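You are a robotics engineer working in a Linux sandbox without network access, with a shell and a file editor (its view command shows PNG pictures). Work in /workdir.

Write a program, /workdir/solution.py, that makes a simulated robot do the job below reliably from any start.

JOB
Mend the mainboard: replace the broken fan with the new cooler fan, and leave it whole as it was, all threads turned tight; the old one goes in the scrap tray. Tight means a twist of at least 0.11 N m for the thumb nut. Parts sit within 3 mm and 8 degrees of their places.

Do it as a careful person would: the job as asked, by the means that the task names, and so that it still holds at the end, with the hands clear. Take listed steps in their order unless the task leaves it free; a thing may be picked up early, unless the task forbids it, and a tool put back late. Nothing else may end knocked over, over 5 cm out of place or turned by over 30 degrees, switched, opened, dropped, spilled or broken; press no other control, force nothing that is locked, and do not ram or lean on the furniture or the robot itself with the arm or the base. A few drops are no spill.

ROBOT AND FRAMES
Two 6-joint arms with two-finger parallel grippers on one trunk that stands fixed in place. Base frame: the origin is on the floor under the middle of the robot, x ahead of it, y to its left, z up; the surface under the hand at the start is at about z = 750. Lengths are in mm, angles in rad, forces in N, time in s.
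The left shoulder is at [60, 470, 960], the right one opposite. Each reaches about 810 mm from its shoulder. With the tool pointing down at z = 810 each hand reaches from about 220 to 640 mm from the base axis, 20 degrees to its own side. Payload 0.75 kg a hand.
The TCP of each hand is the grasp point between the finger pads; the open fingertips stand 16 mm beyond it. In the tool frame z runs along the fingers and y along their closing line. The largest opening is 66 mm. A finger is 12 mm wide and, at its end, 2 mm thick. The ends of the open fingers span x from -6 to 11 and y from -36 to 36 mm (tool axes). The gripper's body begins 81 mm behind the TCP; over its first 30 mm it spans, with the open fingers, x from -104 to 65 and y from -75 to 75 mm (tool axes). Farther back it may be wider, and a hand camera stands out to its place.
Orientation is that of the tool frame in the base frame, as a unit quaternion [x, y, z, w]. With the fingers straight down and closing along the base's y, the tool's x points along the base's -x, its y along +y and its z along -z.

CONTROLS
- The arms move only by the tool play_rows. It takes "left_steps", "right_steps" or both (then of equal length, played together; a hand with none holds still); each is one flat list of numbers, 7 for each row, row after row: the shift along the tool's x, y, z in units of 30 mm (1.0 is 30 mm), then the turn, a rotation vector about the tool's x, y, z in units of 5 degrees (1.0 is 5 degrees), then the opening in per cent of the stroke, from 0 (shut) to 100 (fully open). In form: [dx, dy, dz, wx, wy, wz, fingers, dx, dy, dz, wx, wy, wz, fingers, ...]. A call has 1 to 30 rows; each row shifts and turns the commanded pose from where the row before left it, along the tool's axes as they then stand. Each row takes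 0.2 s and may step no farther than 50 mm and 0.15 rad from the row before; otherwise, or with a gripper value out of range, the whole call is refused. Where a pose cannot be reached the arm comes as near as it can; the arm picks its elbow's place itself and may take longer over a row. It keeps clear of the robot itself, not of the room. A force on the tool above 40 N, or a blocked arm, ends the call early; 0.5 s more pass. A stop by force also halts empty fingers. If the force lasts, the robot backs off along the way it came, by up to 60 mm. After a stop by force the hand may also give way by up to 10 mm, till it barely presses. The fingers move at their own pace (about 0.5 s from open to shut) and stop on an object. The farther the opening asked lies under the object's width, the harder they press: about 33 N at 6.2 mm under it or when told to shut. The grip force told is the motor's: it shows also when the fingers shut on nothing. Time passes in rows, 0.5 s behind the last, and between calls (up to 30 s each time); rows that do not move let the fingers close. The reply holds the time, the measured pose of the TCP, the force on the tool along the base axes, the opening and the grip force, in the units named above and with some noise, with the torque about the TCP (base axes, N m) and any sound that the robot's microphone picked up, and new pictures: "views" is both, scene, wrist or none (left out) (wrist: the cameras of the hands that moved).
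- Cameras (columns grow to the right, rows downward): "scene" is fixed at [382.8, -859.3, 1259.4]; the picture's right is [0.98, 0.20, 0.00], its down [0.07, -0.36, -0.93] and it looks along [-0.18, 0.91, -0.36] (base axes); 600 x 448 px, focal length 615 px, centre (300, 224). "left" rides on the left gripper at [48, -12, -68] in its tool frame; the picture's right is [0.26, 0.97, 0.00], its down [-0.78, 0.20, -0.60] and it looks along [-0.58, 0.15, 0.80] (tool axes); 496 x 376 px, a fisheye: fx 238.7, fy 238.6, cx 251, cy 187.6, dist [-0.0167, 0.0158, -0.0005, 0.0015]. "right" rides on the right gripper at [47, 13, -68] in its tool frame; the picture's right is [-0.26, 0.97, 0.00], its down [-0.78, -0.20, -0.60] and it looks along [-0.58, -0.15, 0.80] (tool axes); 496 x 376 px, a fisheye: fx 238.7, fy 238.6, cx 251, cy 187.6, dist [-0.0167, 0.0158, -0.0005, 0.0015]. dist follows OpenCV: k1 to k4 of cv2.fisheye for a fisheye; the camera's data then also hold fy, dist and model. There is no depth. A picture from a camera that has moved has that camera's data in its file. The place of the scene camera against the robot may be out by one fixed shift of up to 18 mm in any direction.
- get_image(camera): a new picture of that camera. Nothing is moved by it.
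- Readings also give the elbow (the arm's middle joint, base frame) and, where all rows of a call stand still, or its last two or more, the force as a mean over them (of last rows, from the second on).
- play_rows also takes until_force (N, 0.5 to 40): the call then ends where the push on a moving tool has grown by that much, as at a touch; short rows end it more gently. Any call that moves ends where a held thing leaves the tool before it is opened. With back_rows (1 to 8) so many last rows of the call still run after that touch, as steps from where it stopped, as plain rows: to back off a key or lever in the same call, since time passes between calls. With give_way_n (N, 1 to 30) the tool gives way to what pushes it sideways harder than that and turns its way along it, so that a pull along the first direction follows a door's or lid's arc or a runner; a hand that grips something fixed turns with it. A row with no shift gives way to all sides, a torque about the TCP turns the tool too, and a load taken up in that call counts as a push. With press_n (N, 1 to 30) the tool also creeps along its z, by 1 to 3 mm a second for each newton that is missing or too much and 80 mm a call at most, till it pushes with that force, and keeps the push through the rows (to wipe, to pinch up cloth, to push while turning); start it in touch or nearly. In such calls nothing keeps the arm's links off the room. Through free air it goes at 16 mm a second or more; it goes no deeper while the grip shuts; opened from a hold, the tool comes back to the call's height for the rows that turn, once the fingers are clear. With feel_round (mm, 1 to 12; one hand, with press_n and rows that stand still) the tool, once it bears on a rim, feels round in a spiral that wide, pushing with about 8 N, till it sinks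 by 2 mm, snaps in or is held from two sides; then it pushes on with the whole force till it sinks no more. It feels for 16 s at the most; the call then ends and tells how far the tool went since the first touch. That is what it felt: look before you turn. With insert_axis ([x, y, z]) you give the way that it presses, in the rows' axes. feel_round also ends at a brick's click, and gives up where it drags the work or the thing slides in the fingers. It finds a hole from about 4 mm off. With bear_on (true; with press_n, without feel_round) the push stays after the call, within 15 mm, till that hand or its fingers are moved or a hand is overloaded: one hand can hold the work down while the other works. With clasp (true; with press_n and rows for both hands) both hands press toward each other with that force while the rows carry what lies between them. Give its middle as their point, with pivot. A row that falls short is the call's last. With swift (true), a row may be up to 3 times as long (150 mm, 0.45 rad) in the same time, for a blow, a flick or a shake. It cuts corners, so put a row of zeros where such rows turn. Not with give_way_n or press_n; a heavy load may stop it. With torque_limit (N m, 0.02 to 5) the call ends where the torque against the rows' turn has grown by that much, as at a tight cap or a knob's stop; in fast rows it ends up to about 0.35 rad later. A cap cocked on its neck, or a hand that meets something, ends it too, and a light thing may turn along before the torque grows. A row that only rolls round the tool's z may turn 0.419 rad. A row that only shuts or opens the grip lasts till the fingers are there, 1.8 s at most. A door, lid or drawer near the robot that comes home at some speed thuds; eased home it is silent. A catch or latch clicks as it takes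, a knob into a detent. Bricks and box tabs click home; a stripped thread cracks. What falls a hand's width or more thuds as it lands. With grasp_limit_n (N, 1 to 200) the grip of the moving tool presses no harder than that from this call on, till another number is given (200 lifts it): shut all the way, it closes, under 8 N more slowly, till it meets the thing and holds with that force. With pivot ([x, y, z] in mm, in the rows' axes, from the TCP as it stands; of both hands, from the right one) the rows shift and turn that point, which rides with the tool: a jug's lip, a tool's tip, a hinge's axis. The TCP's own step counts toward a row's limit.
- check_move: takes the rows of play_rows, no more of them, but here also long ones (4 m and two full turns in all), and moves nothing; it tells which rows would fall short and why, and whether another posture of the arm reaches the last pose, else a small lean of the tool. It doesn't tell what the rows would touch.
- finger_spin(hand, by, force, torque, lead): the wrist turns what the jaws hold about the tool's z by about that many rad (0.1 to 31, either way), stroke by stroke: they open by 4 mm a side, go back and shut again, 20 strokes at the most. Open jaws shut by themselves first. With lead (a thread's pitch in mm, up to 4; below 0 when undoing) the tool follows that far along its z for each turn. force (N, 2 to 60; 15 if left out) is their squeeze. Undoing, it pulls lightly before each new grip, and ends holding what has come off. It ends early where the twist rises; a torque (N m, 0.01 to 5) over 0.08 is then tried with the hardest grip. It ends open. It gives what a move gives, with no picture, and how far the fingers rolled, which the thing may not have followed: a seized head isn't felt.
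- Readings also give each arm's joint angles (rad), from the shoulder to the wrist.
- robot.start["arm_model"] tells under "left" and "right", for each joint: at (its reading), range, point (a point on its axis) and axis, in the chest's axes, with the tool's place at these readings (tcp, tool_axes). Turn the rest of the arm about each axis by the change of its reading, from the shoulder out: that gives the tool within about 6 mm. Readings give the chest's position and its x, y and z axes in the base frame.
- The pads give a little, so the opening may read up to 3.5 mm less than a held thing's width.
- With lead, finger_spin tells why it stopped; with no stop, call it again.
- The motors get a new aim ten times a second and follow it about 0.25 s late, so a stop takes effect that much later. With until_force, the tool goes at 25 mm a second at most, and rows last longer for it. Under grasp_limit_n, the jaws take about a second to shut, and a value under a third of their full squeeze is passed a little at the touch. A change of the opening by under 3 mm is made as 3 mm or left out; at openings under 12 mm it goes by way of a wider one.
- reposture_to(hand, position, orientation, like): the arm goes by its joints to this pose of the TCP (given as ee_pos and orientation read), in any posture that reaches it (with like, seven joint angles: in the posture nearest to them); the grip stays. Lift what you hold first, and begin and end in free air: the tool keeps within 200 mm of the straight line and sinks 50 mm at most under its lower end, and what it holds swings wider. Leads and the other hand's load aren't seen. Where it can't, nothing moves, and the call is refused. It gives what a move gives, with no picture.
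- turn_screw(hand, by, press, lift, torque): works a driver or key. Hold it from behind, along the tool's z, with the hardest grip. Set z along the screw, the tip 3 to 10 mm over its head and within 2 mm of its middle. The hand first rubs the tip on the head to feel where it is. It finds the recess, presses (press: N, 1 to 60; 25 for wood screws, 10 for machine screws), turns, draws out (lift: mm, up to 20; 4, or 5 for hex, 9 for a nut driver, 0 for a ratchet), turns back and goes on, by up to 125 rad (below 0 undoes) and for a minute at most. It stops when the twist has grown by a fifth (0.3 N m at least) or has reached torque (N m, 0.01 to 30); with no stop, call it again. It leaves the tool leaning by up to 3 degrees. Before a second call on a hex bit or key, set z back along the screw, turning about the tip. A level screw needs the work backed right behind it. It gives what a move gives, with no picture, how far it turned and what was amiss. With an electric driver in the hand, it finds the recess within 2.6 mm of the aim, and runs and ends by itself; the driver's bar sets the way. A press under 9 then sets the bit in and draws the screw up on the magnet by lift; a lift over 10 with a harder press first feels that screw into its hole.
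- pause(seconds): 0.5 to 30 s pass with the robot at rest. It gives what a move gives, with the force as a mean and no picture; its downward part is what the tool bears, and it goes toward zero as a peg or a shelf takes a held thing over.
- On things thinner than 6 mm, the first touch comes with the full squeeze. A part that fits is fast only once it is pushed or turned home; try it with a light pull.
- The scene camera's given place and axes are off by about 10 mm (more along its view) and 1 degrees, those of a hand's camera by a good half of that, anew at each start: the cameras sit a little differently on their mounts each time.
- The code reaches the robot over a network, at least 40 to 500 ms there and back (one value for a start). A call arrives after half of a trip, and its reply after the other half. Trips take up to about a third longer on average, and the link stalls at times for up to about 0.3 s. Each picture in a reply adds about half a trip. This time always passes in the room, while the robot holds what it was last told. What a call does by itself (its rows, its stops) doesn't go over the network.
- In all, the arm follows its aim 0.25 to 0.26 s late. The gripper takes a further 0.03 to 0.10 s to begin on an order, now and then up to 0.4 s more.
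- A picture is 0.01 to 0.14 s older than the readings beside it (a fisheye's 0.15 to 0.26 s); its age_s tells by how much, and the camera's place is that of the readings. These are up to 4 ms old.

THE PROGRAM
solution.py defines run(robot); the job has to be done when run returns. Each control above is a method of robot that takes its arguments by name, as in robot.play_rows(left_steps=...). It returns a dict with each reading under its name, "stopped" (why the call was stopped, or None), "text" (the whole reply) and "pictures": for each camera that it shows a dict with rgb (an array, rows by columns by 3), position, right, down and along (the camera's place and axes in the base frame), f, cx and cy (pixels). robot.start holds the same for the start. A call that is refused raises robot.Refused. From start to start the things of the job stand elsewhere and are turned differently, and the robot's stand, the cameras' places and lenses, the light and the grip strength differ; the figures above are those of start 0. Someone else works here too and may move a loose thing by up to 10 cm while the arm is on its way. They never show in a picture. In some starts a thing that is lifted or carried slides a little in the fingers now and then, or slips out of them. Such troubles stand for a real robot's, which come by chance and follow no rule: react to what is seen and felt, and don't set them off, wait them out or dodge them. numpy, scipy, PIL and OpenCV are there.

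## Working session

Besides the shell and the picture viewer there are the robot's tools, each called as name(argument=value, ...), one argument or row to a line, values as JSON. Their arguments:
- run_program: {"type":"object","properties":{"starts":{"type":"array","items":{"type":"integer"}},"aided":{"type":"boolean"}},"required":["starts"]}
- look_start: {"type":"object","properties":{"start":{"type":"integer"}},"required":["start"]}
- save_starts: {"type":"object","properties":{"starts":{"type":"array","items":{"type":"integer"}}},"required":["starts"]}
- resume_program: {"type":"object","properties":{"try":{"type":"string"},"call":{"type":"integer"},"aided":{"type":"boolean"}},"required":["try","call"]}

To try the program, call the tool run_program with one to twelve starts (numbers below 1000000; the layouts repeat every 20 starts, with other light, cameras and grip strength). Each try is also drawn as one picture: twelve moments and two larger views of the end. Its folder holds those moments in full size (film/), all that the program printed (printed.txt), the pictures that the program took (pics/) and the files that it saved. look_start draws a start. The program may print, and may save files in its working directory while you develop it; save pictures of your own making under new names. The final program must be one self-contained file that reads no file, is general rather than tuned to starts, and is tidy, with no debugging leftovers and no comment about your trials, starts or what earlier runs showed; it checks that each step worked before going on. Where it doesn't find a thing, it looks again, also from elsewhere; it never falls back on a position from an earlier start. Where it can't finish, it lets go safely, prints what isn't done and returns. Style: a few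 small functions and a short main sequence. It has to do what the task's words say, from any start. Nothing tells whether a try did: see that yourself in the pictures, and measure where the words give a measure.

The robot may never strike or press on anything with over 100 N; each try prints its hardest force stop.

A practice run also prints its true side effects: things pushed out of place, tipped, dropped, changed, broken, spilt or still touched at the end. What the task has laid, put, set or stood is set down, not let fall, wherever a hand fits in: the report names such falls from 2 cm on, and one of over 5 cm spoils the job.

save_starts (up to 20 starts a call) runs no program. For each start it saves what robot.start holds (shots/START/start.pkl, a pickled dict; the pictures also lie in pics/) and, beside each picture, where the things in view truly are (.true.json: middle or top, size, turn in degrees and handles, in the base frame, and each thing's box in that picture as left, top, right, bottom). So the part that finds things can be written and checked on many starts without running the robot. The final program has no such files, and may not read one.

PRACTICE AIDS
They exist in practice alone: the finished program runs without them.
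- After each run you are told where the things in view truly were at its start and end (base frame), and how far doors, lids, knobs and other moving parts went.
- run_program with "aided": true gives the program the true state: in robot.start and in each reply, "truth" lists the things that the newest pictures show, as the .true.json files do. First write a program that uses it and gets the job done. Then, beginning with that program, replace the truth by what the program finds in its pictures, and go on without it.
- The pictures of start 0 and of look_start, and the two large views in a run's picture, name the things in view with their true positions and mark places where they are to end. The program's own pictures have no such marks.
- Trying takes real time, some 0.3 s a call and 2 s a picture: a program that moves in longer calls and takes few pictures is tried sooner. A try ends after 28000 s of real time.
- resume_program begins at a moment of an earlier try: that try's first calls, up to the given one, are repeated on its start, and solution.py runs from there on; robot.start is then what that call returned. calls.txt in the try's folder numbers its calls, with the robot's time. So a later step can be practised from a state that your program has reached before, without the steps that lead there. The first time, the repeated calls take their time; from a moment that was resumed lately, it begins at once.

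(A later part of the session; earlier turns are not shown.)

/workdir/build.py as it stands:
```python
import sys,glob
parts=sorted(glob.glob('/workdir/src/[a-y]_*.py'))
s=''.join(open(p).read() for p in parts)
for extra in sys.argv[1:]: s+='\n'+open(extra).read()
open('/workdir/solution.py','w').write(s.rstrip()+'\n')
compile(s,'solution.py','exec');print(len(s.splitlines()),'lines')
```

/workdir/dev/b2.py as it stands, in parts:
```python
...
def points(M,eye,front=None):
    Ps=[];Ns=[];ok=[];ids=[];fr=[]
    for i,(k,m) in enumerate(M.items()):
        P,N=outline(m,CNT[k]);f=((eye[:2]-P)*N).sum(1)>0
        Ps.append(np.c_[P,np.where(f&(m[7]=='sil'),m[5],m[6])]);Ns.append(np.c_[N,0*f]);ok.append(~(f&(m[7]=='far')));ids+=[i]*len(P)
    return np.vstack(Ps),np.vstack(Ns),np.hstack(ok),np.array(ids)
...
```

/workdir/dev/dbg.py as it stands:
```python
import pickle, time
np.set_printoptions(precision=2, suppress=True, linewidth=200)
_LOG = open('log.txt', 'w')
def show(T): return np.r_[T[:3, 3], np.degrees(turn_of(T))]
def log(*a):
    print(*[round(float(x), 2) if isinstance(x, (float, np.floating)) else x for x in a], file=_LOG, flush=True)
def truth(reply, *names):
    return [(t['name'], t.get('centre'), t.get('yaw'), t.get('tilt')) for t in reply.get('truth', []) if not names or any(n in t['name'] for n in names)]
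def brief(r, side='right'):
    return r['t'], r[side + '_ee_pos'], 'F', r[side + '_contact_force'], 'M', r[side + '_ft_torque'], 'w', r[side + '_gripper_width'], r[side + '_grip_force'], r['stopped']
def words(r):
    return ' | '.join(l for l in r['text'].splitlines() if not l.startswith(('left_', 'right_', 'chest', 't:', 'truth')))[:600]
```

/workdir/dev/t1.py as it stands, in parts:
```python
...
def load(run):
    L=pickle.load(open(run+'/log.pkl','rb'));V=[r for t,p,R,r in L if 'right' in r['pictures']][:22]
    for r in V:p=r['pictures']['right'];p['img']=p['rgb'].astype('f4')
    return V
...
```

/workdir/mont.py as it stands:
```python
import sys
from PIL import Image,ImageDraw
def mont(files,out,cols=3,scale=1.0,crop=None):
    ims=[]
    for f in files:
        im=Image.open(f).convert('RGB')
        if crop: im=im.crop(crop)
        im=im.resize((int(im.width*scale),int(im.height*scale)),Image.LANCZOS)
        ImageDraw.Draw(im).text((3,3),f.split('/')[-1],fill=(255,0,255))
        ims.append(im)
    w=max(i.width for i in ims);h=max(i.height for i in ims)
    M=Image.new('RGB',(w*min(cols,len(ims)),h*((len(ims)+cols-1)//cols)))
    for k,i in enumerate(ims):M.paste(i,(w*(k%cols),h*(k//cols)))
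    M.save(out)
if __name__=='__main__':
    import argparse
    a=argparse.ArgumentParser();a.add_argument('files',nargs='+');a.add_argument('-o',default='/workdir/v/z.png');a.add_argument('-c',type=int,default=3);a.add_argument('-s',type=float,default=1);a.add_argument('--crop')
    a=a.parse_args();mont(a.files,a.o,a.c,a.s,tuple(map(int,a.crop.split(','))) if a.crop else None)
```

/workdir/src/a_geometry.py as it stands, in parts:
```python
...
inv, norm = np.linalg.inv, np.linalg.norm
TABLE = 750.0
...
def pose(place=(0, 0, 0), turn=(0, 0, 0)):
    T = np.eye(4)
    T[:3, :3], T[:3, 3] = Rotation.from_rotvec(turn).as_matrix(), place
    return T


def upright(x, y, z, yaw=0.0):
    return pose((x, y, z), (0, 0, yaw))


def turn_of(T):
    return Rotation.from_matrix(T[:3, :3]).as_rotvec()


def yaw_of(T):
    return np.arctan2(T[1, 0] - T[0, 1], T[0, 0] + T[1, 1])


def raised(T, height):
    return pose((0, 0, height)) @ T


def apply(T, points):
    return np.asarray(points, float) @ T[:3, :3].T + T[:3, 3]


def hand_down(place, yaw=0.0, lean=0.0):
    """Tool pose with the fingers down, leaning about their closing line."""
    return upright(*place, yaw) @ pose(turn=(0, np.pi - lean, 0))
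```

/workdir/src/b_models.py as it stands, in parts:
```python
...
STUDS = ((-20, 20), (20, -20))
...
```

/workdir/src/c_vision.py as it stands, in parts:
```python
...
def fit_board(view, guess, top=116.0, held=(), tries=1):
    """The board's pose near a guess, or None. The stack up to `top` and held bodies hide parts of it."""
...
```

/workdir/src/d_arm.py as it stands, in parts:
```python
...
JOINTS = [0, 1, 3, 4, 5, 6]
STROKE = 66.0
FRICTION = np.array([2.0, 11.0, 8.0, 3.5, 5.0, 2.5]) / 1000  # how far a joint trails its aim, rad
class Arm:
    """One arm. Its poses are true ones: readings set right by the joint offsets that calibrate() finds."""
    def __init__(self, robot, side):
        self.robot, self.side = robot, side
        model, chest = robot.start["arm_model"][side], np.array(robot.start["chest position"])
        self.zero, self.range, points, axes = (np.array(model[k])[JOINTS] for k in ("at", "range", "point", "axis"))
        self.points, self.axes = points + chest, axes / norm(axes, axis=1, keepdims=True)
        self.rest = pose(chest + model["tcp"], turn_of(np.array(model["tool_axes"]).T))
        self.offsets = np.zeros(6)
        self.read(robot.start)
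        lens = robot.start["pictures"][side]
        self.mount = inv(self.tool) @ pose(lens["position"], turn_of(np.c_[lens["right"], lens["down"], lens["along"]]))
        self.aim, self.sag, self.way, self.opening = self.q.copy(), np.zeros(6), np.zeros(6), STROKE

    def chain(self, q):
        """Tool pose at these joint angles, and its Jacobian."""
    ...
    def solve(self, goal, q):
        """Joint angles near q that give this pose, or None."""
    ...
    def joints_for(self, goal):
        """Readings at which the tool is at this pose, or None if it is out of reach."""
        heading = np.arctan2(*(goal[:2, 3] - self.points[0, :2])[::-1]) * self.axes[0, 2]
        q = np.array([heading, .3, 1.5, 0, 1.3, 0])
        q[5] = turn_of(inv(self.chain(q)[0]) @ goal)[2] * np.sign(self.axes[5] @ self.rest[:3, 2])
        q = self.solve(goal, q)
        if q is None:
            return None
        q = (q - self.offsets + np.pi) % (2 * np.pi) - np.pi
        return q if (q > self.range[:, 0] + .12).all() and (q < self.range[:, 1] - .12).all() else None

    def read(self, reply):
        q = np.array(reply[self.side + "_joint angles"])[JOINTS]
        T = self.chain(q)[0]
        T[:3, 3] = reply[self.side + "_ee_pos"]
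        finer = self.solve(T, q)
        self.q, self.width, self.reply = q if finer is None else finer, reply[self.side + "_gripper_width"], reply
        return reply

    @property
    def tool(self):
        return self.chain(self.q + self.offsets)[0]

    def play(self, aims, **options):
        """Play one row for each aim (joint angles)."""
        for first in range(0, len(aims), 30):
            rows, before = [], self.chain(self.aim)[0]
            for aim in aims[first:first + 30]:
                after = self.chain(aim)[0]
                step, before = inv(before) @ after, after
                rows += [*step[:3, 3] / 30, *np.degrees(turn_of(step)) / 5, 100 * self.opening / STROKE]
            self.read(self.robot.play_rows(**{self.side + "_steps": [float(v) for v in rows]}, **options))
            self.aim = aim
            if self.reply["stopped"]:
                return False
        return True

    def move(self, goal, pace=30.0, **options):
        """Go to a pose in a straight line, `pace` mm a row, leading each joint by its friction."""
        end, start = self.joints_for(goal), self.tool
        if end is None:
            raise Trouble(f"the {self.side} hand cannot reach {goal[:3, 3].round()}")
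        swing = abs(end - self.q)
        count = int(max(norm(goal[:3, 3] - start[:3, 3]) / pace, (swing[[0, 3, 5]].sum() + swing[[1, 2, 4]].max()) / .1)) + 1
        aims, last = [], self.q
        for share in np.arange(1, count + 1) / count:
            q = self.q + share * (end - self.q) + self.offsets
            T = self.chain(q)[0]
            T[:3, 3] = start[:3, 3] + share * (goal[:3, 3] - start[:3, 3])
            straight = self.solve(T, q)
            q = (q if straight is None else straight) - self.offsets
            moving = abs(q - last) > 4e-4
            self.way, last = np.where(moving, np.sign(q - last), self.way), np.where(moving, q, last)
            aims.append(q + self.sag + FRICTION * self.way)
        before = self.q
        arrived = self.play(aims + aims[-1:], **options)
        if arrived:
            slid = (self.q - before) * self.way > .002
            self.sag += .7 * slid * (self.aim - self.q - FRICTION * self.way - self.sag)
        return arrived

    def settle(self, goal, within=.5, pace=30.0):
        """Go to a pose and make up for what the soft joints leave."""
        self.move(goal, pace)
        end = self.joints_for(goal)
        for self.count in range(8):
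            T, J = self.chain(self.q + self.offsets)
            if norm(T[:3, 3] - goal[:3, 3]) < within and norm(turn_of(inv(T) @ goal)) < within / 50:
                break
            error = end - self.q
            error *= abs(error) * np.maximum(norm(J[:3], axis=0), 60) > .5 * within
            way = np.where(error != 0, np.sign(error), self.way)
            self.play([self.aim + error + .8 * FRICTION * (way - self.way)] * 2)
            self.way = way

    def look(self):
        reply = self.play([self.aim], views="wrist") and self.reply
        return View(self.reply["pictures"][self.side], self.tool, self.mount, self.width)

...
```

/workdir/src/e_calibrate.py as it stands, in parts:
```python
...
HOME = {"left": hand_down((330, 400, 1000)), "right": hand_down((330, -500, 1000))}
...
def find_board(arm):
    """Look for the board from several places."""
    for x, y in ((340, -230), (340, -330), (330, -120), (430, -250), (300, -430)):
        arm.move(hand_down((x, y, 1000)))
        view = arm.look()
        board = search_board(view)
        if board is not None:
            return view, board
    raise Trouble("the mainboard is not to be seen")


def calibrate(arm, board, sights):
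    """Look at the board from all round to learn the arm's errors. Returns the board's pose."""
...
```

```bash
cd /workdir; python3 -c "
import numpy as np,glob
np.set_printoptions(precision=1,suppress=True,linewidth=200)
o=np.load(sorted(glob.glob('runs/*/out.npy'))[-1]);s=np.array([1,-1,1,1,-1,1.])
print(np.c_[(o[:,0]-o[1,0])*1000,(o[:,6:12]-o[1,6:12])*1000*s,o[:,12:15]])"
```

```text
[[-10.   -9.2 -10.7 -13.9  -4.1 -13.2 -14.1   6.2   6.   -0.1]
 [  0.    0.   -0.    0.    0.   -0.    0.    7.8   5.1  -0.5]
 [  0.    0.4   0.5   0.6  -0.    0.2   0.4   6.6   5.6  -1.2]
 [  0.   -0.7   0.3   0.4   2.   -0.9  -0.7   6.2   5.6  -0.4]
 [  0.   -0.7   0.7   1.    2.   -0.8  -0.7   6.7   4.9  -0.7]
 [  0.   -0.5   1.7   1.9   2.    0.2  -0.6   7.    5.   -1.2]
 [  0.   -0.1   1.2   1.5   2.    0.4  -0.1   5.5   3.8  -0.9]
 [  0.   -0.1   0.4   0.5   2.   -1.9  -0.1   5.    3.7  -0.6]
 [  0.5   2.8   0.7   0.2   1.9  -2.5   5.    3.2   2.2  -0.9]
 [  1.    4.7   3.2   3.5   1.9   3.4   6.7   4.9   5.2   0.2]
 [  1.5   6.4   3.5   4.    2.    3.5   8.4   3.9   3.6  -1.6]
 [  2.    8.6   2.6   2.8   2.    3.2   9.6   4.9   2.8  -0.1]
 [  2.5   9.3   3.1   3.4   2.    3.4  10.4   6.5   5.3   0.8]
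 [  3.    9.5   2.    2.3   1.9   1.4  10.6   3.2   1.8   0. ]
 [  3.5  10.    4.2   4.7   9.9   5.6   7.    5.4   4.4   0.4]
 [  4.   10.1   5.2   6.2   9.9  10.1   7.1   4.6   3.8  -0.4]
 [  4.5  10.1   4.5   5.2   9.9   7.8   7.2   4.8   3.2  -0.5]
 [  5.   10.3   4.7   5.5   9.9   7.9   7.4   4.2   3.3  -1. ]
 [  5.5  10.3   4.9   5.3   9.9   7.5   7.4   3.4   3.2  -1.6]
 [  6.   12.5   3.3   3.7   9.9   7.4   7.6   1.8   2.3  -0.7]
 [  6.5  12.6   3.7   3.8   9.9   7.1   7.8   2.8   0.3   0.1]
 [  7.   15.9   6.1   5.9  10.    8.8  10.9   2.9   1.5  -0.8]
 [  7.5  16.1   6.4   6.2  10.    8.9  11.1   4.4   2.9  -0.9]
 [  8.   16.1   7.7   8.9  10.   16.2  11.1   5.4   4.2   1.4]
 [  8.5  16.1   8.    9.6  10.   16.7  11.1   3.9   3.3  -0.7]
 [  9.   16.3   8.3   9.7  10.   16.4  11.3   3.4   2.3  -2. ]
 [  9.5  15.1   7.9   9.2  12.   15.3  10.1   3.4   2.4  -0.6]
 [ 10.   16.1   7.8   9.1  11.9  15.3  11.1   4.8   4.2   0.3]
 [ 10.5  16.    8.1   9.8  12.   15.7  11.1   4.8   4.2   0.4]
 [ 11.   17.2   7.1   8.5  11.9  14.4  10.4   5.2   4.3  -0.3]
 [ 11.5  20.3   8.   10.1  11.9  15.1  13.4   3.    2.4  -0.5]
 [ 12.   20.    8.1  10.5  20.9  15.3  15.1   3.5   3.6  -0.1]
 [ 10.5  19.9   9.7  12.2  21.   16.5  14.9  -0.5   0.1  -1.9]
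 [  9.   17.5   9.4  10.2  21.   12.8  10.6   2.3   2.5  -0.8]
 [  7.5  16.2   9.6  10.4  20.9  12.9  10.3   0.1   0.4  -2. ]
 [  6.   14.2   9.7  11.   21.   13.3   7.2   0.    0.5  -0.6]
 [  4.5  13.3   9.9   9.6  14.   11.6   6.4  -1.6  -1.8  -2.4]
 [  3.   11.   10.3  10.9  14.   14.6   4.   -0.8   0.3  -1.4]
 [  1.5   8.8   9.9  10.3  10.    5.4   2.8  -3.6  -4.1  -2.9]
 [ -0.    8.6   9.5   9.1  10.    4.6   2.7  -2.7  -2.7  -1.8]
 [ -1.5   8.6   9.5   7.9  10.    3.5   2.6  -4.7  -4.   -2. ]
 [ -3.    6.1   8.9   6.5  10.    2.5   1.1  -3.9  -3.2  -1.1]
 [ -4.5   5.1   8.6   5.    9.9   2.5   2.2  -4.7  -4.   -1.1]
 [ -6.    1.5   7.1   2.6   7.   -0.5  -3.5  -5.9  -4.   -0.9]
 [ -7.5   1.3   4.7  -0.2   7.   -2.9  -3.6  -5.9  -4.5  -1.8]
 [ -9.   -1.7   3.8  -0.7   7.   -2.5  -3.7  -3.7  -4.   -0.8]
 [-10.5  -2.4   0.1  -1.4   2.9  -4.4 -10.3  -6.6  -3.9  -1.1]
 [-12.   -2.5  -0.5  -2.5   2.9  -4.9 -10.4  -5.2  -3.8   0. ]
 [-13.5  -5.7   1.1  -1.5   3.   -4.5 -14.7  -5.8  -5.1  -2. ]
 [-15.   -4.8  -0.   -5.4  -9.1  -8.3  -8.7  -5.4  -5.2  -1.1]
 [-16.5  -4.9   0.   -5.7  -9.1  -7.6  -8.9  -5.4  -4.5  -0.8]
 [-18.   -4.9  -1.4  -8.   -9.1 -10.5  -8.9  -4.5  -4.1  -0.9]
 [-19.5  -5.   -3.1 -10.6  -9.1 -13.4  -8.9  -2.2  -2.6   0.8]
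 [-21.   -7.5  -3.6 -10.9 -11.1 -13.3 -10.4  -4.6  -3.1  -0.2]
 [-22.5  -7.7  -2.7  -9.6 -11.1 -10.9 -10.7  -3.2  -2.8  -0.6]
 [-24.  -11.2  -5.  -10.6 -11.1 -11.5 -14.1  -4.6  -3.7   0.3]
 [-25.5 -10.5  -7.7 -10.5 -14.1 -14.8 -16.5  -5.8  -3.8  -1.4]
 [-27.  -15.6  -9.5 -11.6 -14.  -16.  -22.6  -4.4  -3.3  -1.1]
 [-28.5 -16.1 -10.9 -11.6 -16.  -16.7 -23.1  -6.1  -3.8  -1.7]
 [-30.  -16.4 -15.2 -15.8 -16.1 -19.6 -21.4  -5.9  -4.1  -1. ]
 [-31.5 -19.7 -14.3 -15.4 -16.  -18.  -23.7  -3.2  -3.6  -1.6]
 [-33.  -21.6 -14.8 -19.  -19.  -24.2 -31.6  -6.5  -3.8  -1. ]
 [-33.  -21.7 -16.9 -21.1 -19.1 -26.1 -31.7  -6.1  -3.8  -1. ]
 [-33.  -21.8 -16.8 -21.3 -19.  -25.5 -31.8  -5.1  -3.5  -1.2]
 [-33.  -21.4 -16.9 -22.2 -19.1 -26.2 -31.4  -5.   -3.9  -1.7]
 [-33.  -21.4 -17.2 -22.9 -19.1 -26.7 -31.3  -4.4  -3.6  -0.4]
 [-33.  -21.7 -18.7 -25.3 -19.1 -29.6 -31.7  -4.   -3.2  -0.3]
 [-33.  -21.7 -19.  -26.1 -19.1 -30.  -31.6  -4.8  -2.9   0.1]]
```

```bash
cd /workdir; cat > /tmp/a.py <<'EOF'
import sys,pickle,glob;sys.path.insert(0,'.')
import os;os.chdir('/tmp')
exec(''.join(open(p).read() for p in sorted(glob.glob('/workdir/src/[a-y]_*.py'))))
np.set_printoptions(precision=1,suppress=True,linewidth=200)
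class Rb: start=pickle.load(open('/workdir/shots/5/start.pkl','rb'))
A=Arm(Rb,'right')
o=np.load(sorted(glob.glob('/workdir/runs/*/out.npy'))[-1]);s=np.array([1,-1,1,1,-1,1.])
P=np.array([A.chain(q)[0][:3,3] for q in o[:,6:12]]);Q=np.array([A.chain(q)[0][:3,3] for q in o[:,18:24]]);C=np.array([A.chain(q)[0][:3,3] for q in o[:,:6]])
print(np.c_[(o[:,18:24]-o[1,18:24])*1000*s,P-Q,P-C][1:48])
EOF
python3 /tmp/a.py
```

```text
[[  0.   -0.    0.    0.   -0.    0.    0.2  -0.4   0.1   3.4  -3.2  -3.6]
 [  0.   -0.    0.    0.   -0.    0.    0.   -0.4   0.1   3.2  -3.2  -3.6]
 [  0.   -0.    1.    2.   -0.    0.    0.4  -0.6   0.4   3.1  -3.3  -3.6]
 [  0.   -0.    1.    2.   -0.    0.    0.3  -0.7   0.4   3.   -3.4  -3.6]
 [  0.    1.    1.    2.   -0.    0.    0.2  -0.7   0.1   2.9  -3.4  -3.5]
 [  0.    1.    1.    2.   -0.    0.    0.2  -0.5  -0.    2.9  -3.2  -3.6]
 [  0.    1.    3.    2.   -0.    0.    0.6  -0.2   0.5   2.8  -3.3  -3.6]
 [  1.    1.    3.    2.   -0.    3.    0.1   0.3   0.7   2.3  -2.7  -3.5]
 [  3.    3.    3.    2.    3.    5.   -0.2  -0.    0.    2.2  -2.2  -3.5]
 [  5.    3.    3.    2.    3.    7.   -0.3  -0.2   0.    1.9  -2.   -3.6]
 [  8.    3.    3.    2.    3.    9.    0.1  -0.2   0.    1.9  -1.4  -3.6]
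 [  8.    3.    3.    2.    3.    9.   -0.2  -0.1   0.    1.8  -1.5  -3.7]
 [  8.    3.    5.    2.    3.    9.    0.2   0.3   0.5   1.9  -1.6  -3.8]
 [  8.    5.    5.   10.    5.    5.   -0.1   0.2  -0.1   1.2  -0.5  -3.7]
 [  8.    5.    5.   10.    9.    5.   -0.4   0.   -0.2   1.7  -0.4  -3.7]
 [  8.    5.    7.   10.    9.    5.   -0.    0.4   0.4   1.8  -0.6  -3.8]
 [  8.    5.    7.   10.    9.    5.   -0.1   0.4   0.4   1.9  -0.8  -3.8]
 [  8.    5.    7.   10.    9.    5.   -0.1   0.4   0.5   2.1  -1.   -3.7]
 [ 12.    5.    7.   10.    9.    7.    0.6   0.2   0.4   2.1  -0.2  -3.9]
 [ 12.    5.    7.   10.    9.    7.    0.5   0.2   0.5   2.3  -0.4  -3.8]
 [ 15.    7.    7.   10.    9.   10.    0.2   0.    0.1   1.5   0.1  -3.6]
 [ 15.    7.    7.   10.    9.   10.    0.1   0.    0.1   1.6  -0.1  -3.6]
 [ 15.    7.    8.   10.   16.   10.   -0.2  -0.2   0.1   2.3   0.2  -3.9]
 [ 15.    7.    8.   10.   16.   10.   -0.3  -0.3  -0.    2.4  -0.1  -4. ]
 [ 15.    7.    8.   10.   16.   10.   -0.4  -0.3   0.1   2.5  -0.3  -4. ]
 [ 15.    8.   10.   12.   16.   10.    0.3  -0.3   0.3   2.7  -0.5  -4. ]
 [ 15.    8.   10.   12.   16.   10.    0.1  -0.    0.3   2.7  -0.4  -4.1]
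 [ 15.    8.   10.   12.   16.   10.   -0.   -0.1   0.2   2.9  -0.7  -4.2]
 [ 17.    8.   12.   12.   17.   10.    0.6   0.    0.7   2.9  -0.4  -4.3]
 [ 19.    8.   12.   12.   17.   12.    0.1   0.1   0.6   2.1  -0.   -4.4]
 [ 19.    8.   12.   21.   17.   14.    0.1  -0.    0.6   1.3   0.9  -4.5]
 [ 19.   10.   12.   21.   16.   14.    0.   -0.1  -0.1   0.5   1.2  -4.2]
 [ 17.   10.   12.   21.   14.   10.    0.3  -0.    0.4   0.3   1.   -3.7]
 [ 15.   10.   12.   21.   14.    9.    0.1   0.1   0.4  -0.    1.1  -3.5]
 [ 14.   10.   12.   21.   14.    7.    0.3  -0.2   0.3  -0.3   1.1  -3.5]
 [ 14.   10.   12.   14.   14.    7.    0.6  -0.4   0.7   0.2   0.5  -3. ]
 [ 10.   10.   10.   14.   14.    3.   -0.1  -0.2  -0.1   0.3   0.5  -3. ]
 [  8.   10.   10.   10.    5.    2.    0.   -0.2  -0.   -0.7  -1.2  -3. ]
 [  8.   10.   10.   10.    5.    2.    0.2  -0.1   0.2  -1.1  -0.6  -2.6]
 [  8.   10.    8.   10.    3.    2.    0.1  -0.2  -0.1  -1.6   0.   -2.2]
 [  7.   10.    8.   10.    3.    2.    0.7  -0.4   0.1  -1.5   0.   -1.8]
 [  3.   10.    7.   10.    3.    0.    0.1   0.5   0.1  -1.5   0.6  -1.4]
 [  1.    7.    3.    7.   -0.   -4.    0.1  -0.3   0.2  -0.8  -0.2  -1.1]
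 [  1.    5.    1.    7.   -2.   -4.    0.3  -0.2   0.3  -1.2   0.5  -1.1]
 [ -2.    5.    1.    7.   -2.   -4.    0.5  -0.1   0.1  -0.9   0.3  -1.2]
 [ -4.    1.    0.    3.   -4.  -12.    0.1   0.3   0.1  -1.1  -0.   -2.2]
 [ -4.    1.    0.    3.   -4.  -12.    0.3   0.4   0.2  -1.5   0.6  -2. ]]
```

```bash
cd /workdir; python3 - <<'EOF'
p='src/d_arm.py';s=open(p).read()
a=s.index("    def read(self, reply):");b=s.index("    @property")
s=s[:a]+'''    def read(self, reply):
        """Take over a reply. The joint angles read coarsely, so the tool's pose refines them."""
        q = np.array(reply[self.side + "_joint angles"])[JOINTS]
        T, J = self.chain(q)
        told = pose(reply[self.side + "_ee_pos"], Rotation.from_quat(reply[self.side + "_orientation"]).as_rotvec())
        weights = np.array([8, 8, 8, 1600, 1600, 1600])
        error = weights * np.r_[told[:3, 3] - T[:3, 3], turn_of(told @ inv(T))]
        J = weights[:, None] * J
        self.q = q + np.linalg.solve(J.T @ J + 1800 ** 2 * np.eye(6), J.T @ error)
        self.width, self.reply = reply[self.side + "_gripper_width"], reply
        return reply

'''+s[b:]
open(p,'w').write(s)
EOF
cat > dev/e2.py <<'EOF'
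def run(robot):
    R, L = Arm(robot, 'right'), Arm(robot, 'left')
    L.move(HOME['left'])
    R.move(hand_down((350, -250, 880 + 30)))
    out = []
    def rec(k):
        out.append(np.r_[k, R.aim, R.q, R.chain(R.q)[0][:3, 3] - R.chain(R.aim)[0][:3, 3]])
    s = np.array([1, -1, 1, 1, -1, 1.]) / 1000
    a0 = R.aim.copy()
    for k in range(12):
        b = a0 + s * max(0, k - 3) * .5
        R.play([b - s * 45] * 4 + [b] * 3); rec(0)
    for k in range(12):
        b = a0 + s * max(0, k - 3) * .5
        R.play([b - s * 45] * 4 + [b - s * (20 - 4 * i) for i in range(6)] + [b] * 2); rec(1)
    for k in range(12):
        b = a0 + s * max(0, k - 3) * .5
        R.play([b + s * FRICTION * 1000 * a * (-1) ** i for i, a in enumerate(np.linspace(4, .3, 12)) for _ in range(2)] + [b] * 3); rec(2)
    np.save('out.npy', np.array(out))
EOF
python3 build.py dev/dbg.py dev/e2.py
```

```text
451 lines
```

run_program(
  starts=[25],
  aided=true,
)

```text
start 25: the program ran to its end; ended at 150 s after 39 calls; force stops 0; side effects: none; picture: runs/007_start25/film.png
truly, at the start (base frame, mm): mainboard middle [396.0, -343.0, 805.0], turned -96.0 degrees; cooler fan middle [406.0, -118.0, 757.0], turned -76.0 degrees; air duct middle [396.0, -343.0, 820.0], turned -96.0 degrees; dust filter middle [396.0, -343.0, 831.0], turned -96.0 degrees; fan grille middle [396.0, -343.0, 840.0], turned -96.0 degrees; brass spacer middle [378.0, -321.0, 849.0], turned -96.0 degrees; brass spacer middle [413.0, -365.0, 849.0], turned -96.0 degrees; thumb nut middle [378.0, -321.0, 860.0], turned -96.0 degrees; thumb nut middle [413.0, -365.0, 860.0], turned -96.0 degrees; broken fan middle [396.0, -343.0, 805.0], turned -96.0 degrees; scrap top [413.0, 64.0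, 754.0], turned 71.0 degrees; scrap tray middle [413.0, 64.0, 765.0], turned 71.0 degrees; case screw middle [572.0, 123.0, 768.0], turned 10.0 degrees; patch lead middle [602.0, -41.0, 753.0]; hard drive middle [593.0, -366.0, 760.0], turned -91.0 degrees; steel parts dish middle [590.0, 135.0, 771.0], turned -90.0 degrees
truly, at the end (base frame, mm): mainboard middle [396.0, -343.0, 805.0], turned -96.0 degrees; cooler fan middle [406.0, -118.0, 757.0], turned -76.0 degrees; air duct middle [396.0, -343.0, 820.0], turned -96.0 degrees; dust filter middle [396.0, -343.0, 831.0], turned -96.0 degrees; fan grille middle [396.0, -343.0, 840.0], turned -96.0 degrees; brass spacer middle [378.0, -321.0, 849.0], turned -96.0 degrees; brass spacer middle [413.0, -365.0, 849.0], turned -96.0 degrees; thumb nut middle [378.0, -321.0, 860.0], turned -96.0 degrees; thumb nut middle [413.0, -365.0, 860.0], turned -96.0 degrees; broken fan middle [396.0, -343.0, 805.0], turned -96.0 degrees; scrap top [413.0, 64.0, 754.0], turned 71.0 degrees; hard drive middle [592.0, -235.0, 760.0], turned -89.0 degrees; hard drive middle [593.0, -366.0, 760.0], turned -91.0 degrees; scrap tray middle [413.0, 64.0, 765.0], turned 71.0 degrees; patch lead middle [602.0, -41.0, 753.0]; right patch plug middle [668.0, -140.0, 757.0], turned -90.0 degrees
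```

```bash
cd /workdir; python3 -c "
import numpy as np,glob
np.set_printoptions(precision=1,suppress=True,linewidth=200)
o=np.load(sorted(glob.glob('runs/*/out.npy'))[-1]);s=np.array([1,-1,1,1,-1,1.])
print(np.c_[o[:,0],(o[:,1:7]-o[:,7:13])*1000*s,o[:,13:]])"
```

```text
[[  0.    3.1  16.3  13.8  11.3  13.9   1.    2.7  -1.9  -2.3]
 [  0.    1.6  18.    9.9   5.9   7.1   2.9   1.8  -0.7  -4. ]
 [  0.   -0.   20.    8.9  12.8   3.7  -2.1   2.3  -1.1  -5. ]
 [  0.    1.6  22.1  13.1   6.3   7.   -0.6   2.5  -0.2  -4.7]
 [  0.   -1.4  26.9  14.   13.3   4.3  -2.9   3.1   0.   -6.2]
 [  0.   -1.3  31.4  17.    7.5   6.   -1.6   2.8   1.1  -7.1]
 [  0.   -0.5  17.5   7.    5.7   3.3  -1.4   1.1  -0.2  -4.6]
 [  0.    0.1  22.8  12.6   9.5   6.1  -0.7   2.5  -0.2  -5.1]
 [  0.    4.3  24.5  18.1   5.   13.3   6.4   3.3  -0.6  -4.2]
 [  0.    2.3  20.2   9.1   7.2   6.9  -0.8   1.8  -1.3  -5. ]
 [  0.    0.3  12.    5.5   9.3  12.2   0.1   0.1  -2.1  -2.9]
 [  0.    2.6  15.6   7.1  10.3   7.4   0.4   1.8  -2.1  -3.8]
 [  1.    3.3  18.3   7.    7.9   5.3   4.4   1.9  -1.9  -4.9]
 [  1.   -0.1  22.1  11.2  10.7   8.4  -6.    1.9  -0.9  -5.2]
 [  1.    3.1  21.    8.7   7.5   4.8  -1.1   2.2  -1.4  -5.4]
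 [  1.    4.   22.1  14.6   6.   13.3   0.8   2.4  -1.4  -4.3]
 [  1.    4.   19.6   8.4   4.4   5.8   1.4   1.9  -1.4  -5. ]
 [  1.    3.5  17.5   3.7   7.3   3.    3.3   1.3  -2.2  -5.4]
 [  1.    3.8  20.8   5.    4.2   3.4   4.5   1.2  -1.8  -6.3]
 [  1.    1.6  21.6  11.1   4.2   6.4   3.9   1.9  -0.2  -5. ]
 [  1.    1.9  17.9   6.3   8.6   4.3   1.8   1.6  -1.6  -4.9]
 [  1.    2.7  20.4   7.3   7.3   9.5   2.8   1.   -2.1  -5.6]
 [  1.    0.2  21.3   5.    7.5   3.5   1.    0.7  -1.2  -6.5]
 [  1.    1.5  19.2   1.    7.7  -0.9   0.4   0.7  -1.8  -6.8]
 [  2.   -2.3   7.   -5.6   1.7  -2.4  -2.5  -1.8  -0.7  -4.1]
 [  2.   -1.8   9.7  -0.1   2.2  -1.8  -3.8  -0.3   0.1  -3.6]
 [  2.   -2.3   8.4  -3.8   1.5  -2.   -7.9  -1.4  -0.4  -4.1]
 [  2.   -0.4   8.3  -7.1   4.2  -3.1  -3.7  -1.4  -1.8  -4.9]
 [  2.   -0.9   2.1  -7.6   0.6  -4.9  -3.6  -1.5  -0.9  -2.8]
 [  2.    2.6   4.2  -8.8   5.2   0.5  -2.7  -1.5  -3.5  -3.9]
 [  2.   -0.8   5.2  -3.4   3.3  -1.8  -4.5  -0.7  -0.9  -2.8]
 [  2.   -0.5   0.   -6.9   6.    4.2  -3.6  -2.   -2.6  -1.8]
 [  2.   -1.2  -0.3  -9.4  -0.4   0.5  -5.1  -2.9  -1.6  -2.4]
 [  2.    0.   -0.4  -7.3   5.2   1.1  -2.5  -1.6  -2.4  -1.8]
 [  2.   -2.5  -1.9 -12.3   2.   -1.2  -6.5  -3.4  -1.9  -2.5]
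 [  2.    1.5   1.7  -6.4  -0.3   0.7   0.3  -1.6  -1.8  -2.3]]
```

```bash
cd /workdir; python3 - <<'EOF'
p='src/e_calibrate.py';s=open(p).read()
s=s.replace("((340, -230), (340, -330), (330, -120), (430, -250), (300, -430))","((340, -200), (430, -300), (290, -150), (430, -100), (320, -400))").replace("arm.move(hand_down((x, y, 1000)))","arm.move(hand_down((x, y, 1010), lean=-.25))")
open(p,'w').write(s)
p='src/d_arm.py';s=open(p).read()
s=s.replace("for self.count in range(8):","for self.count in range(12):").replace("self.play([self.aim + error + .8 * FRICTION * (way - self.way)] * 2)","self.play([self.aim + .7 * error + .6 * FRICTION * (way - self.way)] * 2)")
open(p,'w').write(s)
EOF
cat > dev/common.py <<'EOF'
def start_up(robot, left=False):
    R, L = Arm(robot, 'right'), Arm(robot, 'left')
    L.move(HOME['left'])
    view, seen = find_board(R)
    board = calibrate(R, upright(*seen[:2, 3], TABLE, yaw_of(seen)), [(R.q, view.to_camera @ seen)])
    log('cal', np.degrees(R.offsets), R.dbg.x[6:9], np.degrees(R.dbg.x[9:12]), show(board), 'rms', (R.dbg.fun[:-16].reshape(-1, 6) * .3).std(0))
    return R, L, board
def save(name, board, *arms, **more):
    pickle.dump(dict(board=board, more=more, **{A.side: {k: getattr(A, k) for k in ('offsets', 'mount', 'aim', 'sag', 'way', 'opening')} for A in arms}), open(name + '.pkl', 'wb'))
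    log('saved', name, 't', arms[0].reply['t'])
def restore(robot, path):
    d = pickle.load(open(path, 'rb'));first = robot.start
    robot.start = pickle.load(open(d['more']['start'], 'rb')) if 'start' in d['more'] else first
    arms = [Arm(robot, s) for s in ('right', 'left')]
    for A in arms:
        A.__dict__.update(d[A.side]); A.read(first)
    return arms[0], arms[1], d['board']
EOF
cat > dev/e3.py <<'EOF'
def run(robot):
    R, L, board = start_up(robot)
    stud = STUDS[0]
    R.opening = 34
    R.settle(board @ hand_down((*stud, 150)), 1)
    v = R.look(); board = fit_board(v, board)
    goal = board @ hand_down((*stud, 104.5 + 16))
    R.settle(goal, .5, 10); log('at', R.count, show(inv(goal) @ R.tool), brief(R.reply))
    v = R.look(); log(truth(R.reply, 'nut'))
    for k in range(4):
        r = R.read(robot.finger_spin(hand='right', by=-15, lead=-.7, force=15))
        log('spin', show(inv(goal) @ R.tool), brief(r), words(r))
        r = robot.get_image(camera='right'); log(truth(r, 'nut'), list(r))
        if r['right_gripper_width'] < 20: break
EOF
python3 build.py dev/dbg.py dev/common.py dev/e3.py
```

```text
464 lines
```

run_program(
  starts=[0],
  aided=true,
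)

```text
start 0: the program crashed; ended at 157 s after 40 calls; force stops 0; side effects: none; picture: runs/008_start0/film.png
truly, at the start (base frame, mm): mainboard middle [288.0, -144.0, 805.0], turned -90.0 degrees; cooler fan middle [345.0, 142.0, 757.0], turned -86.0 degrees; air duct middle [288.0, -144.0, 820.0], turned -90.0 degrees; dust filter middle [288.0, -144.0, 831.0], turned -90.0 degrees; fan grille middle [288.0, -144.0, 840.0], turned -90.0 degrees; brass spacer middle [268.0, -124.0, 849.0], turned -90.0 degrees; brass spacer middle [308.0, -164.0, 849.0], turned -90.0 degrees; thumb nut middle [268.0, -124.0, 860.0], turned -90.0 degrees; thumb nut middle [308.0, -164.0, 860.0], turned -90.0 degrees; broken fan middle [288.0, -144.0, 805.0], turned -90.0 degrees; scrap top [265.0, 242.0, 754.0], turned 133.0 degrees; hard drive middle [492.0, -35.0, 760.0], turned -88.0 degrees; cross screwdriver middle [435.0, -455.0, 765.0], turned -86.0 degrees; usb stick middle [500.0, -470.0, 754.0], turned -80.0 degrees; dock erase button middle [559.0, -475.0, 777.0], slid to -0.0 (shut 0.0, open 2.0); patch lead middle [502.0, 159.0, 753.0]
truly, at the end (base frame, mm): mainboard middle [288.0, -144.0, 805.0], turned -90.0 degrees; cooler fan middle [345.0, 142.0, 757.0], turned -86.0 degrees; air duct middle [288.0, -144.0, 820.0], turned -90.0 degrees; dust filter middle [288.0, -144.0, 831.0], turned -90.0 degrees; fan grille middle [288.0, -144.0, 840.0], turned -90.0 degrees; brass spacer middle [268.0, -124.0, 849.0], turned -90.0 degrees; brass spacer middle [308.0, -164.0, 849.0], turned -90.0 degrees; thumb nut middle [267.0, -124.0, 861.0], turned -34.0 degrees; thumb nut middle [308.0, -164.0, 860.0], turned -90.0 degrees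; broken fan middle [288.0, -144.0, 805.0], turned -90.0 degrees; scrap top [265.0, 242.0, 754.0], turned 133.0 degrees; hard drive middle [493.0, -166.0, 760.0], turned -91.0 degrees; hard drive middle [492.0, -35.0, 760.0], turned -88.0 degrees; steel parts dish middle [490.0, 335.0, 771.0], turned -90.0 degrees; hard drive middle [492.0, -295.0, 760.0], turned -89.0 degrees; scrap tray middle [265.0, 242.0, 765.0], turned 133.0 degrees
truly, parts that move: dock erase button slides from 0 (shut) to 2 (open) mm: -0 at the start, -0 to -0 on the way, -0 at the end
Traceback (most recent call last):
  File "solution.py", line 464, in run
    if r['right_gripper_width'] < 20: break
       ~^^^^^^^^^^^^^^^^^^^^^^^
KeyError: 'right_gripper_width'
```

```bash
cd /workdir; d=$(ls -d runs/* | tail -1); cut -c1-900 $d/log.txt | grep -v ^sight; tail -9 $d/calls.txt; ls $d/pics | grep png | tail -8
```

```text
cal [ 0.    0.13  0.12 -2.   -1.26 -3.01] [-3.19  0.5   0.24] [ 0.06 -0.02 -0.17] [ 294.58 -148.37  749.42    0.      0.     -0.11] rms [0.19 0.34 0.24 0.29 0.36 0.11]
at 11 [ 0.03  0.66  0.01 -0.16 -0.09  0.08] (83.1, [268.4, -127.5, 871.6], 'F', [-0.3, 0.3, -2.7], 'M', [0.1, -0.02, -0.05], 'w', 34.0, 0.0, None)
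[('thumb nut', [268.0, -124.0, 860.0], -90.0, 0), ('thumb nut', [308.0, -164.0, 860.0], -90.0, 0)]
spin [  2.43  -0.05   9.87  -0.85  -1.43 150.98] (156.8, [266.1, -128.3, 861.6], 'F', [0.7, 1.7, 0.3], 'M', [-0.11, -0.01, 0.05], 'w', 65.7, 0.0, None) fingers rolled: -7.505 | strokes: 4
[('thumb nut', [267.0, -124.0, 861.0], -34.0, 0), ('thumb nut', [308.0, -164.0, 860.0], -90.0, 0)] ['stopped', 'text', 'taken', 'truth', 'pictures']
32 78.2 s play_rows
33 79.2 s play_rows
34 80.1 s play_rows
35 81.1 s play_rows
36 82.1 s play_rows
37 83.1 s play_rows
38 83.8 s play_rows
39 156.8 s finger_spin
40 156.9 s get_image
015_right.png
018_right.png
024_right.png
027_right.png
029_right.png
035_right.png
051_right.png
055_right.png
```

View /workdir/runs/008_start0/film.png

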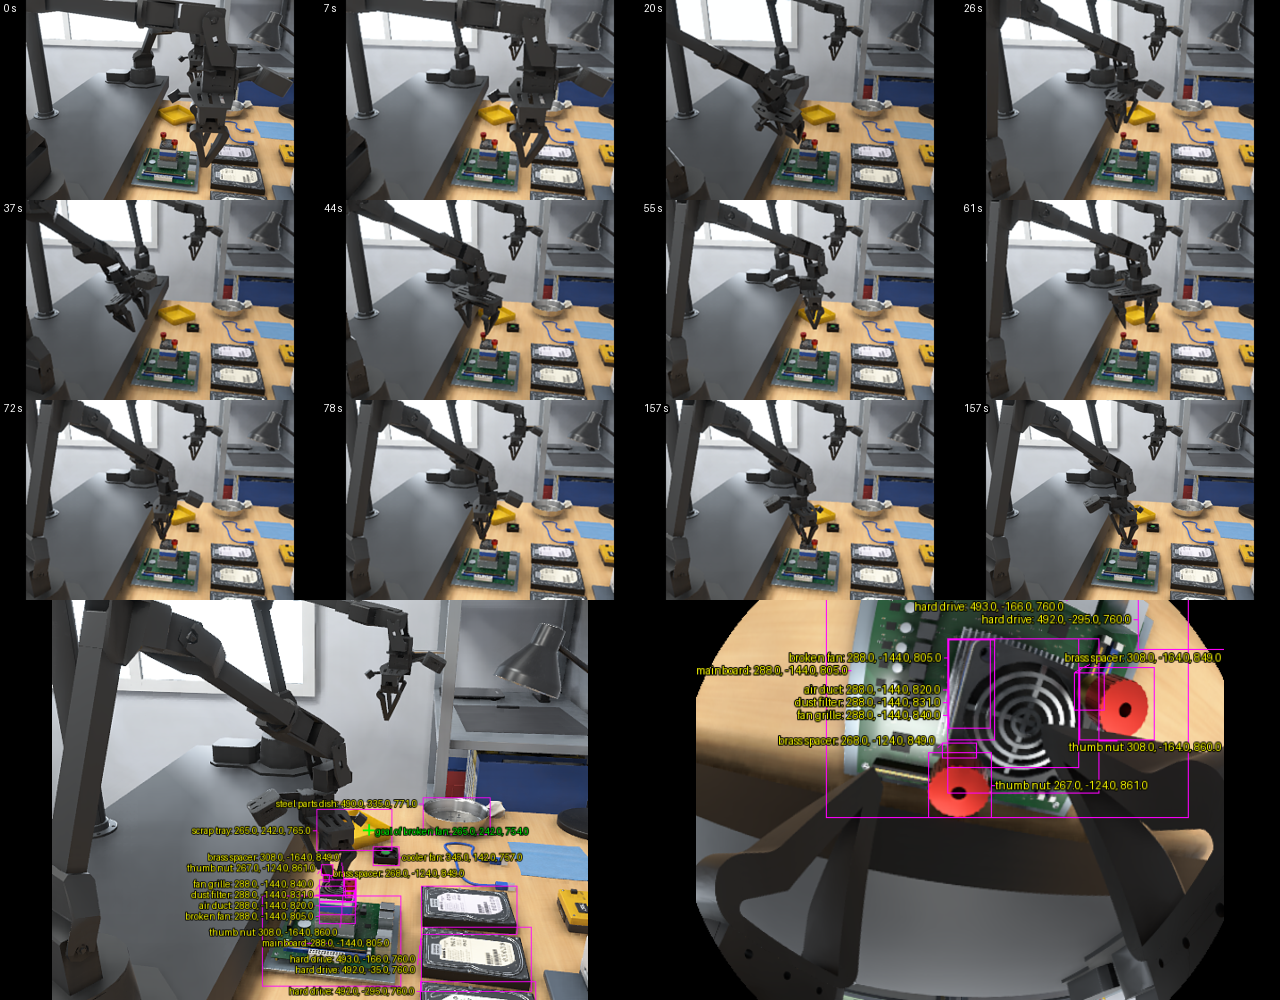

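```bash
cd /workdir; ls -la --time-style=full-iso runs/008_start0/pics/{051,055}_right.png runs/008_start0/solution.py runs/008_start0/film.png | cut -c30-; python3 mont.py runs/008_start0/pics/05{1,5}_right.png -c 2 -s 1.5
```

```text
981 1970-01-01 00:00:00.000000000 +0000 runs/008_start0/film.png
331 1970-01-01 00:00:00.000000000 +0000 runs/008_start0/pics/051_right.png
573 1970-01-01 00:00:00.000000000 +0000 runs/008_start0/pics/055_right.png
319 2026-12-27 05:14:49.743070928 +0000 runs/008_start0/solution.py
```

View /workdir/v/z.png

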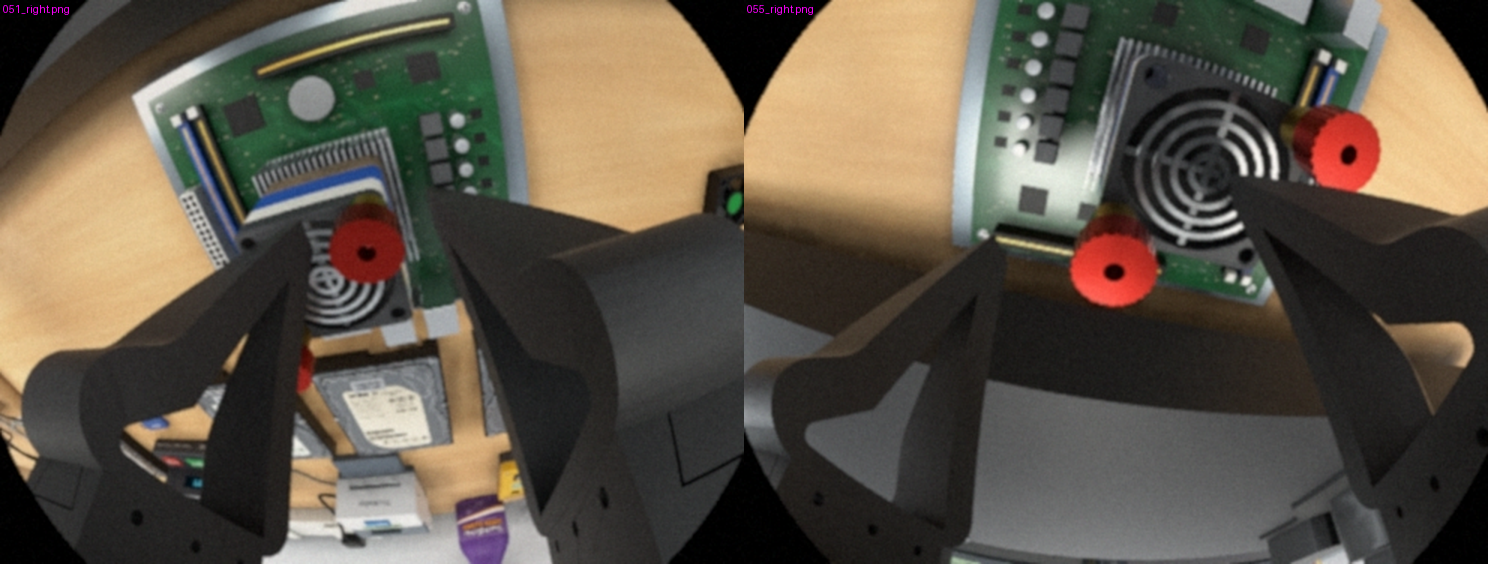

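```bash
cd /workdir; python3 - <<'EOF'
p='src/d_arm.py';s=open(p).read()
s=s.replace('''        self.offsets = np.zeros(6)
''','''        self.points[5], self.axes[5] = self.rest[:3, 3], -self.rest[:3, 2]
        self.offsets = np.zeros(6)
''').replace("q[5] = turn_of(inv(self.chain(q)[0]) @ goal)[2] * np.sign(self.axes[5] @ self.rest[:3, 2])","q[5] = -yaw_of(inv(self.chain(q)[0]) @ goal)")
s=s.replace("[float(v) for v in rows]","np.round(rows, 6).tolist()")
s=s.replace('''    def look(self):
        reply = self.play([self.aim], views="wrist") and self.reply
''','''    def roll(self, angle, step=.4, **options):
        """Turn the wrist alone to this joint angle; a greater angle undoes a thread."""
        count = int(abs(angle - self.aim[5]) / step) + 1
        return self.play([np.r_[self.aim[:5], a] for a in np.linspace(self.aim[5], angle, count + 1)[1:]], **options)

    def jaws(self, opening, force=None):
        self.opening = opening
        self.play([self.aim] * 2, **({"grasp_limit_n": force} if force else {}))

    def look(self):
        self.play([self.aim], views="wrist")
''')
open(p,'w').write(s)
EOF
cat > dev/e3.py <<'EOF'
def run(robot):
    R, L, board = start_up(robot)
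    stud = STUDS[0]
    R.opening = 30
    R.settle(board @ hand_down((*stud, 150)), 1)
    v = R.look(); board = fit_board(v, board)
    R.roll(-2.7)
    yaw = yaw_of(inv(board) @ R.tool @ inv(hand_down((0, 0, 0))))
    goal = board @ hand_down((*stud, 104.5 + 16), yaw)
    R.settle(goal, .6, 10); log('at', R.count, show(inv(goal) @ R.tool), brief(R.reply))
    def tell(tag): log(tag, apply(inv(board), R.tool[:3, 3]) - (*stud, 120.5), 'roll', R.q[5], (R.aim[5] - R.q[5]) * 1000, *brief(R.reply)[2:])
    t0 = time.time()
    R.jaws(0, 15); tell('shut')
    for k in range(8):
        R.roll(R.aim[5] + .012); tell('step')
    for k in range(14):
        R.roll(2.7); tell('rolled')
        R.look(); log(k, truth(R.reply, 'nut', 'mainboard')[:2], time.time() - t0, R.reply['t'], words(R.reply))
        R.jaws(30); R.roll(-2.7)
        goal = raised(goal, .6)
        R.settle(goal, .8, 10); tell('back %d' % R.count)
        R.jaws(0); tell('shut')
EOF
python3 build.py dev/dbg.py dev/common.py dev/e3.py
```

```text
482 lines
```

run_program(
  starts=[0],
  aided=true,
)

```text
start 0: the program crashed; ended at 12 s after 4 calls; force stops 0; side effects: none; picture: runs/009_start0/film.png
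truly, at the start (base frame, mm): mainboard middle [288.0, -144.0, 805.0], turned -90.0 degrees; cooler fan middle [345.0, 142.0, 757.0], turned -86.0 degrees; air duct middle [288.0, -144.0, 820.0], turned -90.0 degrees; dust filter middle [288.0, -144.0, 831.0], turned -90.0 degrees; fan grille middle [288.0, -144.0, 840.0], turned -90.0 degrees; brass spacer middle [268.0, -124.0, 849.0], turned -90.0 degrees; brass spacer middle [308.0, -164.0, 849.0], turned -90.0 degrees; thumb nut middle [268.0, -124.0, 860.0], turned -90.0 degrees; thumb nut middle [308.0, -164.0, 860.0], turned -90.0 degrees; broken fan middle [288.0, -144.0, 805.0], turned -90.0 degrees; scrap top [265.0, 242.0, 754.0], turned 133.0 degrees; hard drive middle [492.0, -35.0, 760.0], turned -88.0 degrees; cross screwdriver middle [435.0, -455.0, 765.0], turned -86.0 degrees; usb stick middle [500.0, -470.0, 754.0], turned -80.0 degrees; dock erase button middle [559.0, -475.0, 777.0], slid to -0.0 (shut 0.0, open 2.0); patch lead middle [502.0, 159.0, 753.0]
truly, at the end (base frame, mm): mainboard middle [288.0, -144.0, 805.0], turned -90.0 degrees; cooler fan middle [345.0, 142.0, 757.0], turned -86.0 degrees; air duct middle [288.0, -144.0, 820.0], turned -90.0 degrees; dust filter middle [288.0, -144.0, 831.0], turned -90.0 degrees; fan grille middle [288.0, -144.0, 840.0], turned -90.0 degrees; brass spacer middle [268.0, -124.0, 849.0], turned -90.0 degrees; brass spacer middle [308.0, -164.0, 849.0], turned -90.0 degrees; thumb nut middle [268.0, -124.0, 860.0], turned -90.0 degrees; thumb nut middle [308.0, -164.0, 860.0], turned -90.0 degrees; broken fan middle [288.0, -144.0, 805.0], turned -90.0 degrees; scrap top [265.0, 242.0, 754.0], turned 133.0 degrees; hard drive middle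 [493.0, -166.0, 760.0], turned -91.0 degrees; steel parts dish middle [490.0, 335.0, 771.0], turned -90.0 degrees; scrap tray middle [265.0, 242.0, 765.0], turned 133.0 degrees; hard drive middle [492.0, -295.0, 760.0], turned -89.0 degrees; hard drive middle [492.0, -35.0, 760.0], turned -88.0 degrees
truly, parts that move: dock erase button slides from 0 (shut) to 2 (open) mm: -0 at the start, -0 to -0 on the way, -0 at the end
Traceback (most recent call last):
  File "solution.py", line 462, in run
    R, L, board = start_up(robot)
                  ~~~~~~~~^^^^^^^
  File "solution.py", line 447, in start_up
    board = calibrate(R, upright(*seen[:2, 3], TABLE, yaw_of(seen)), [(R.q, view.to_camera @ seen)])
  File "solution.py", line 418, in calibrate
    arm.move(goal)
    ~~~~~~~~^^^^^^
  File "solution.py", line 330, in move
    arrived = self.play(aims + aims[-1:], **options)
  File "solution.py", line 306, in play
    self.read(self.robot.play_rows(**{self.side + "_steps": np.round(rows, 6).tolist()}, **options))
              ~~~~~~~~~~~~~~~~~~~~^^^^^^^^^^^^^^^^^^^^^^^^^^^^^^^^^^^^^^^^^^^^^^^^^^^^^^^^^^^^^^^^^
Refused: row 1 steps farther than a row can; nothing moved
```

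```bash
cd /workdir; d=$(ls -d runs/* | tail -1); cut -c1-220 $d/log.txt | grep -v ^sight
```

```text
(no output)
```

```bash
cd /workdir; python3 - <<'EOF'
p='src/d_arm.py';s=open(p).read()
a=s.index("    def play(self");b=s.index("    def move(")
s=s[:a]+'''    def play(self, aims, **options):
        """Lead the joints through these aims, a row or more for each. Tells whether nothing stopped them."""
        path = [self.aim]
        for aim in aims:
            step = inv(self.chain(path[-1])[0]) @ self.chain(aim)[0]
            limit = .14 if (aim != path[-1])[:5].any() else .4
            count = int(max(norm(step[:3, 3]) / 45, norm(turn_of(step)) / limit, abs(aim - path[-1]).max() / .4)) + 1
            path += list(np.linspace(path[-1], aim, count + 1)[1:])
        poses = [self.chain(aim)[0] for aim in path]
        steps = [inv(a) @ b for a, b in zip(poses, poses[1:])]
        rows = np.round([[*S[:3, 3] / 30, *np.degrees(turn_of(S)) / 5, 100 * self.opening / STROKE] for S in steps], 6)
        for first in range(0, len(rows), 30):
            self.read(self.robot.play_rows(**{self.side + "_steps": rows[first:first + 30].ravel().tolist()}, **options))
            self.aim = path[min(first + 30, len(rows))]
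            if self.reply["stopped"]:
                return False
        return True

'''+s[b:]
s=s.replace("def roll(self, angle, step=.4,","def roll(self, angle, step=.39,")
open(p,'w').write(s)
EOF
python3 build.py dev/dbg.py dev/common.py dev/e3.py
```

```text
486 lines
```

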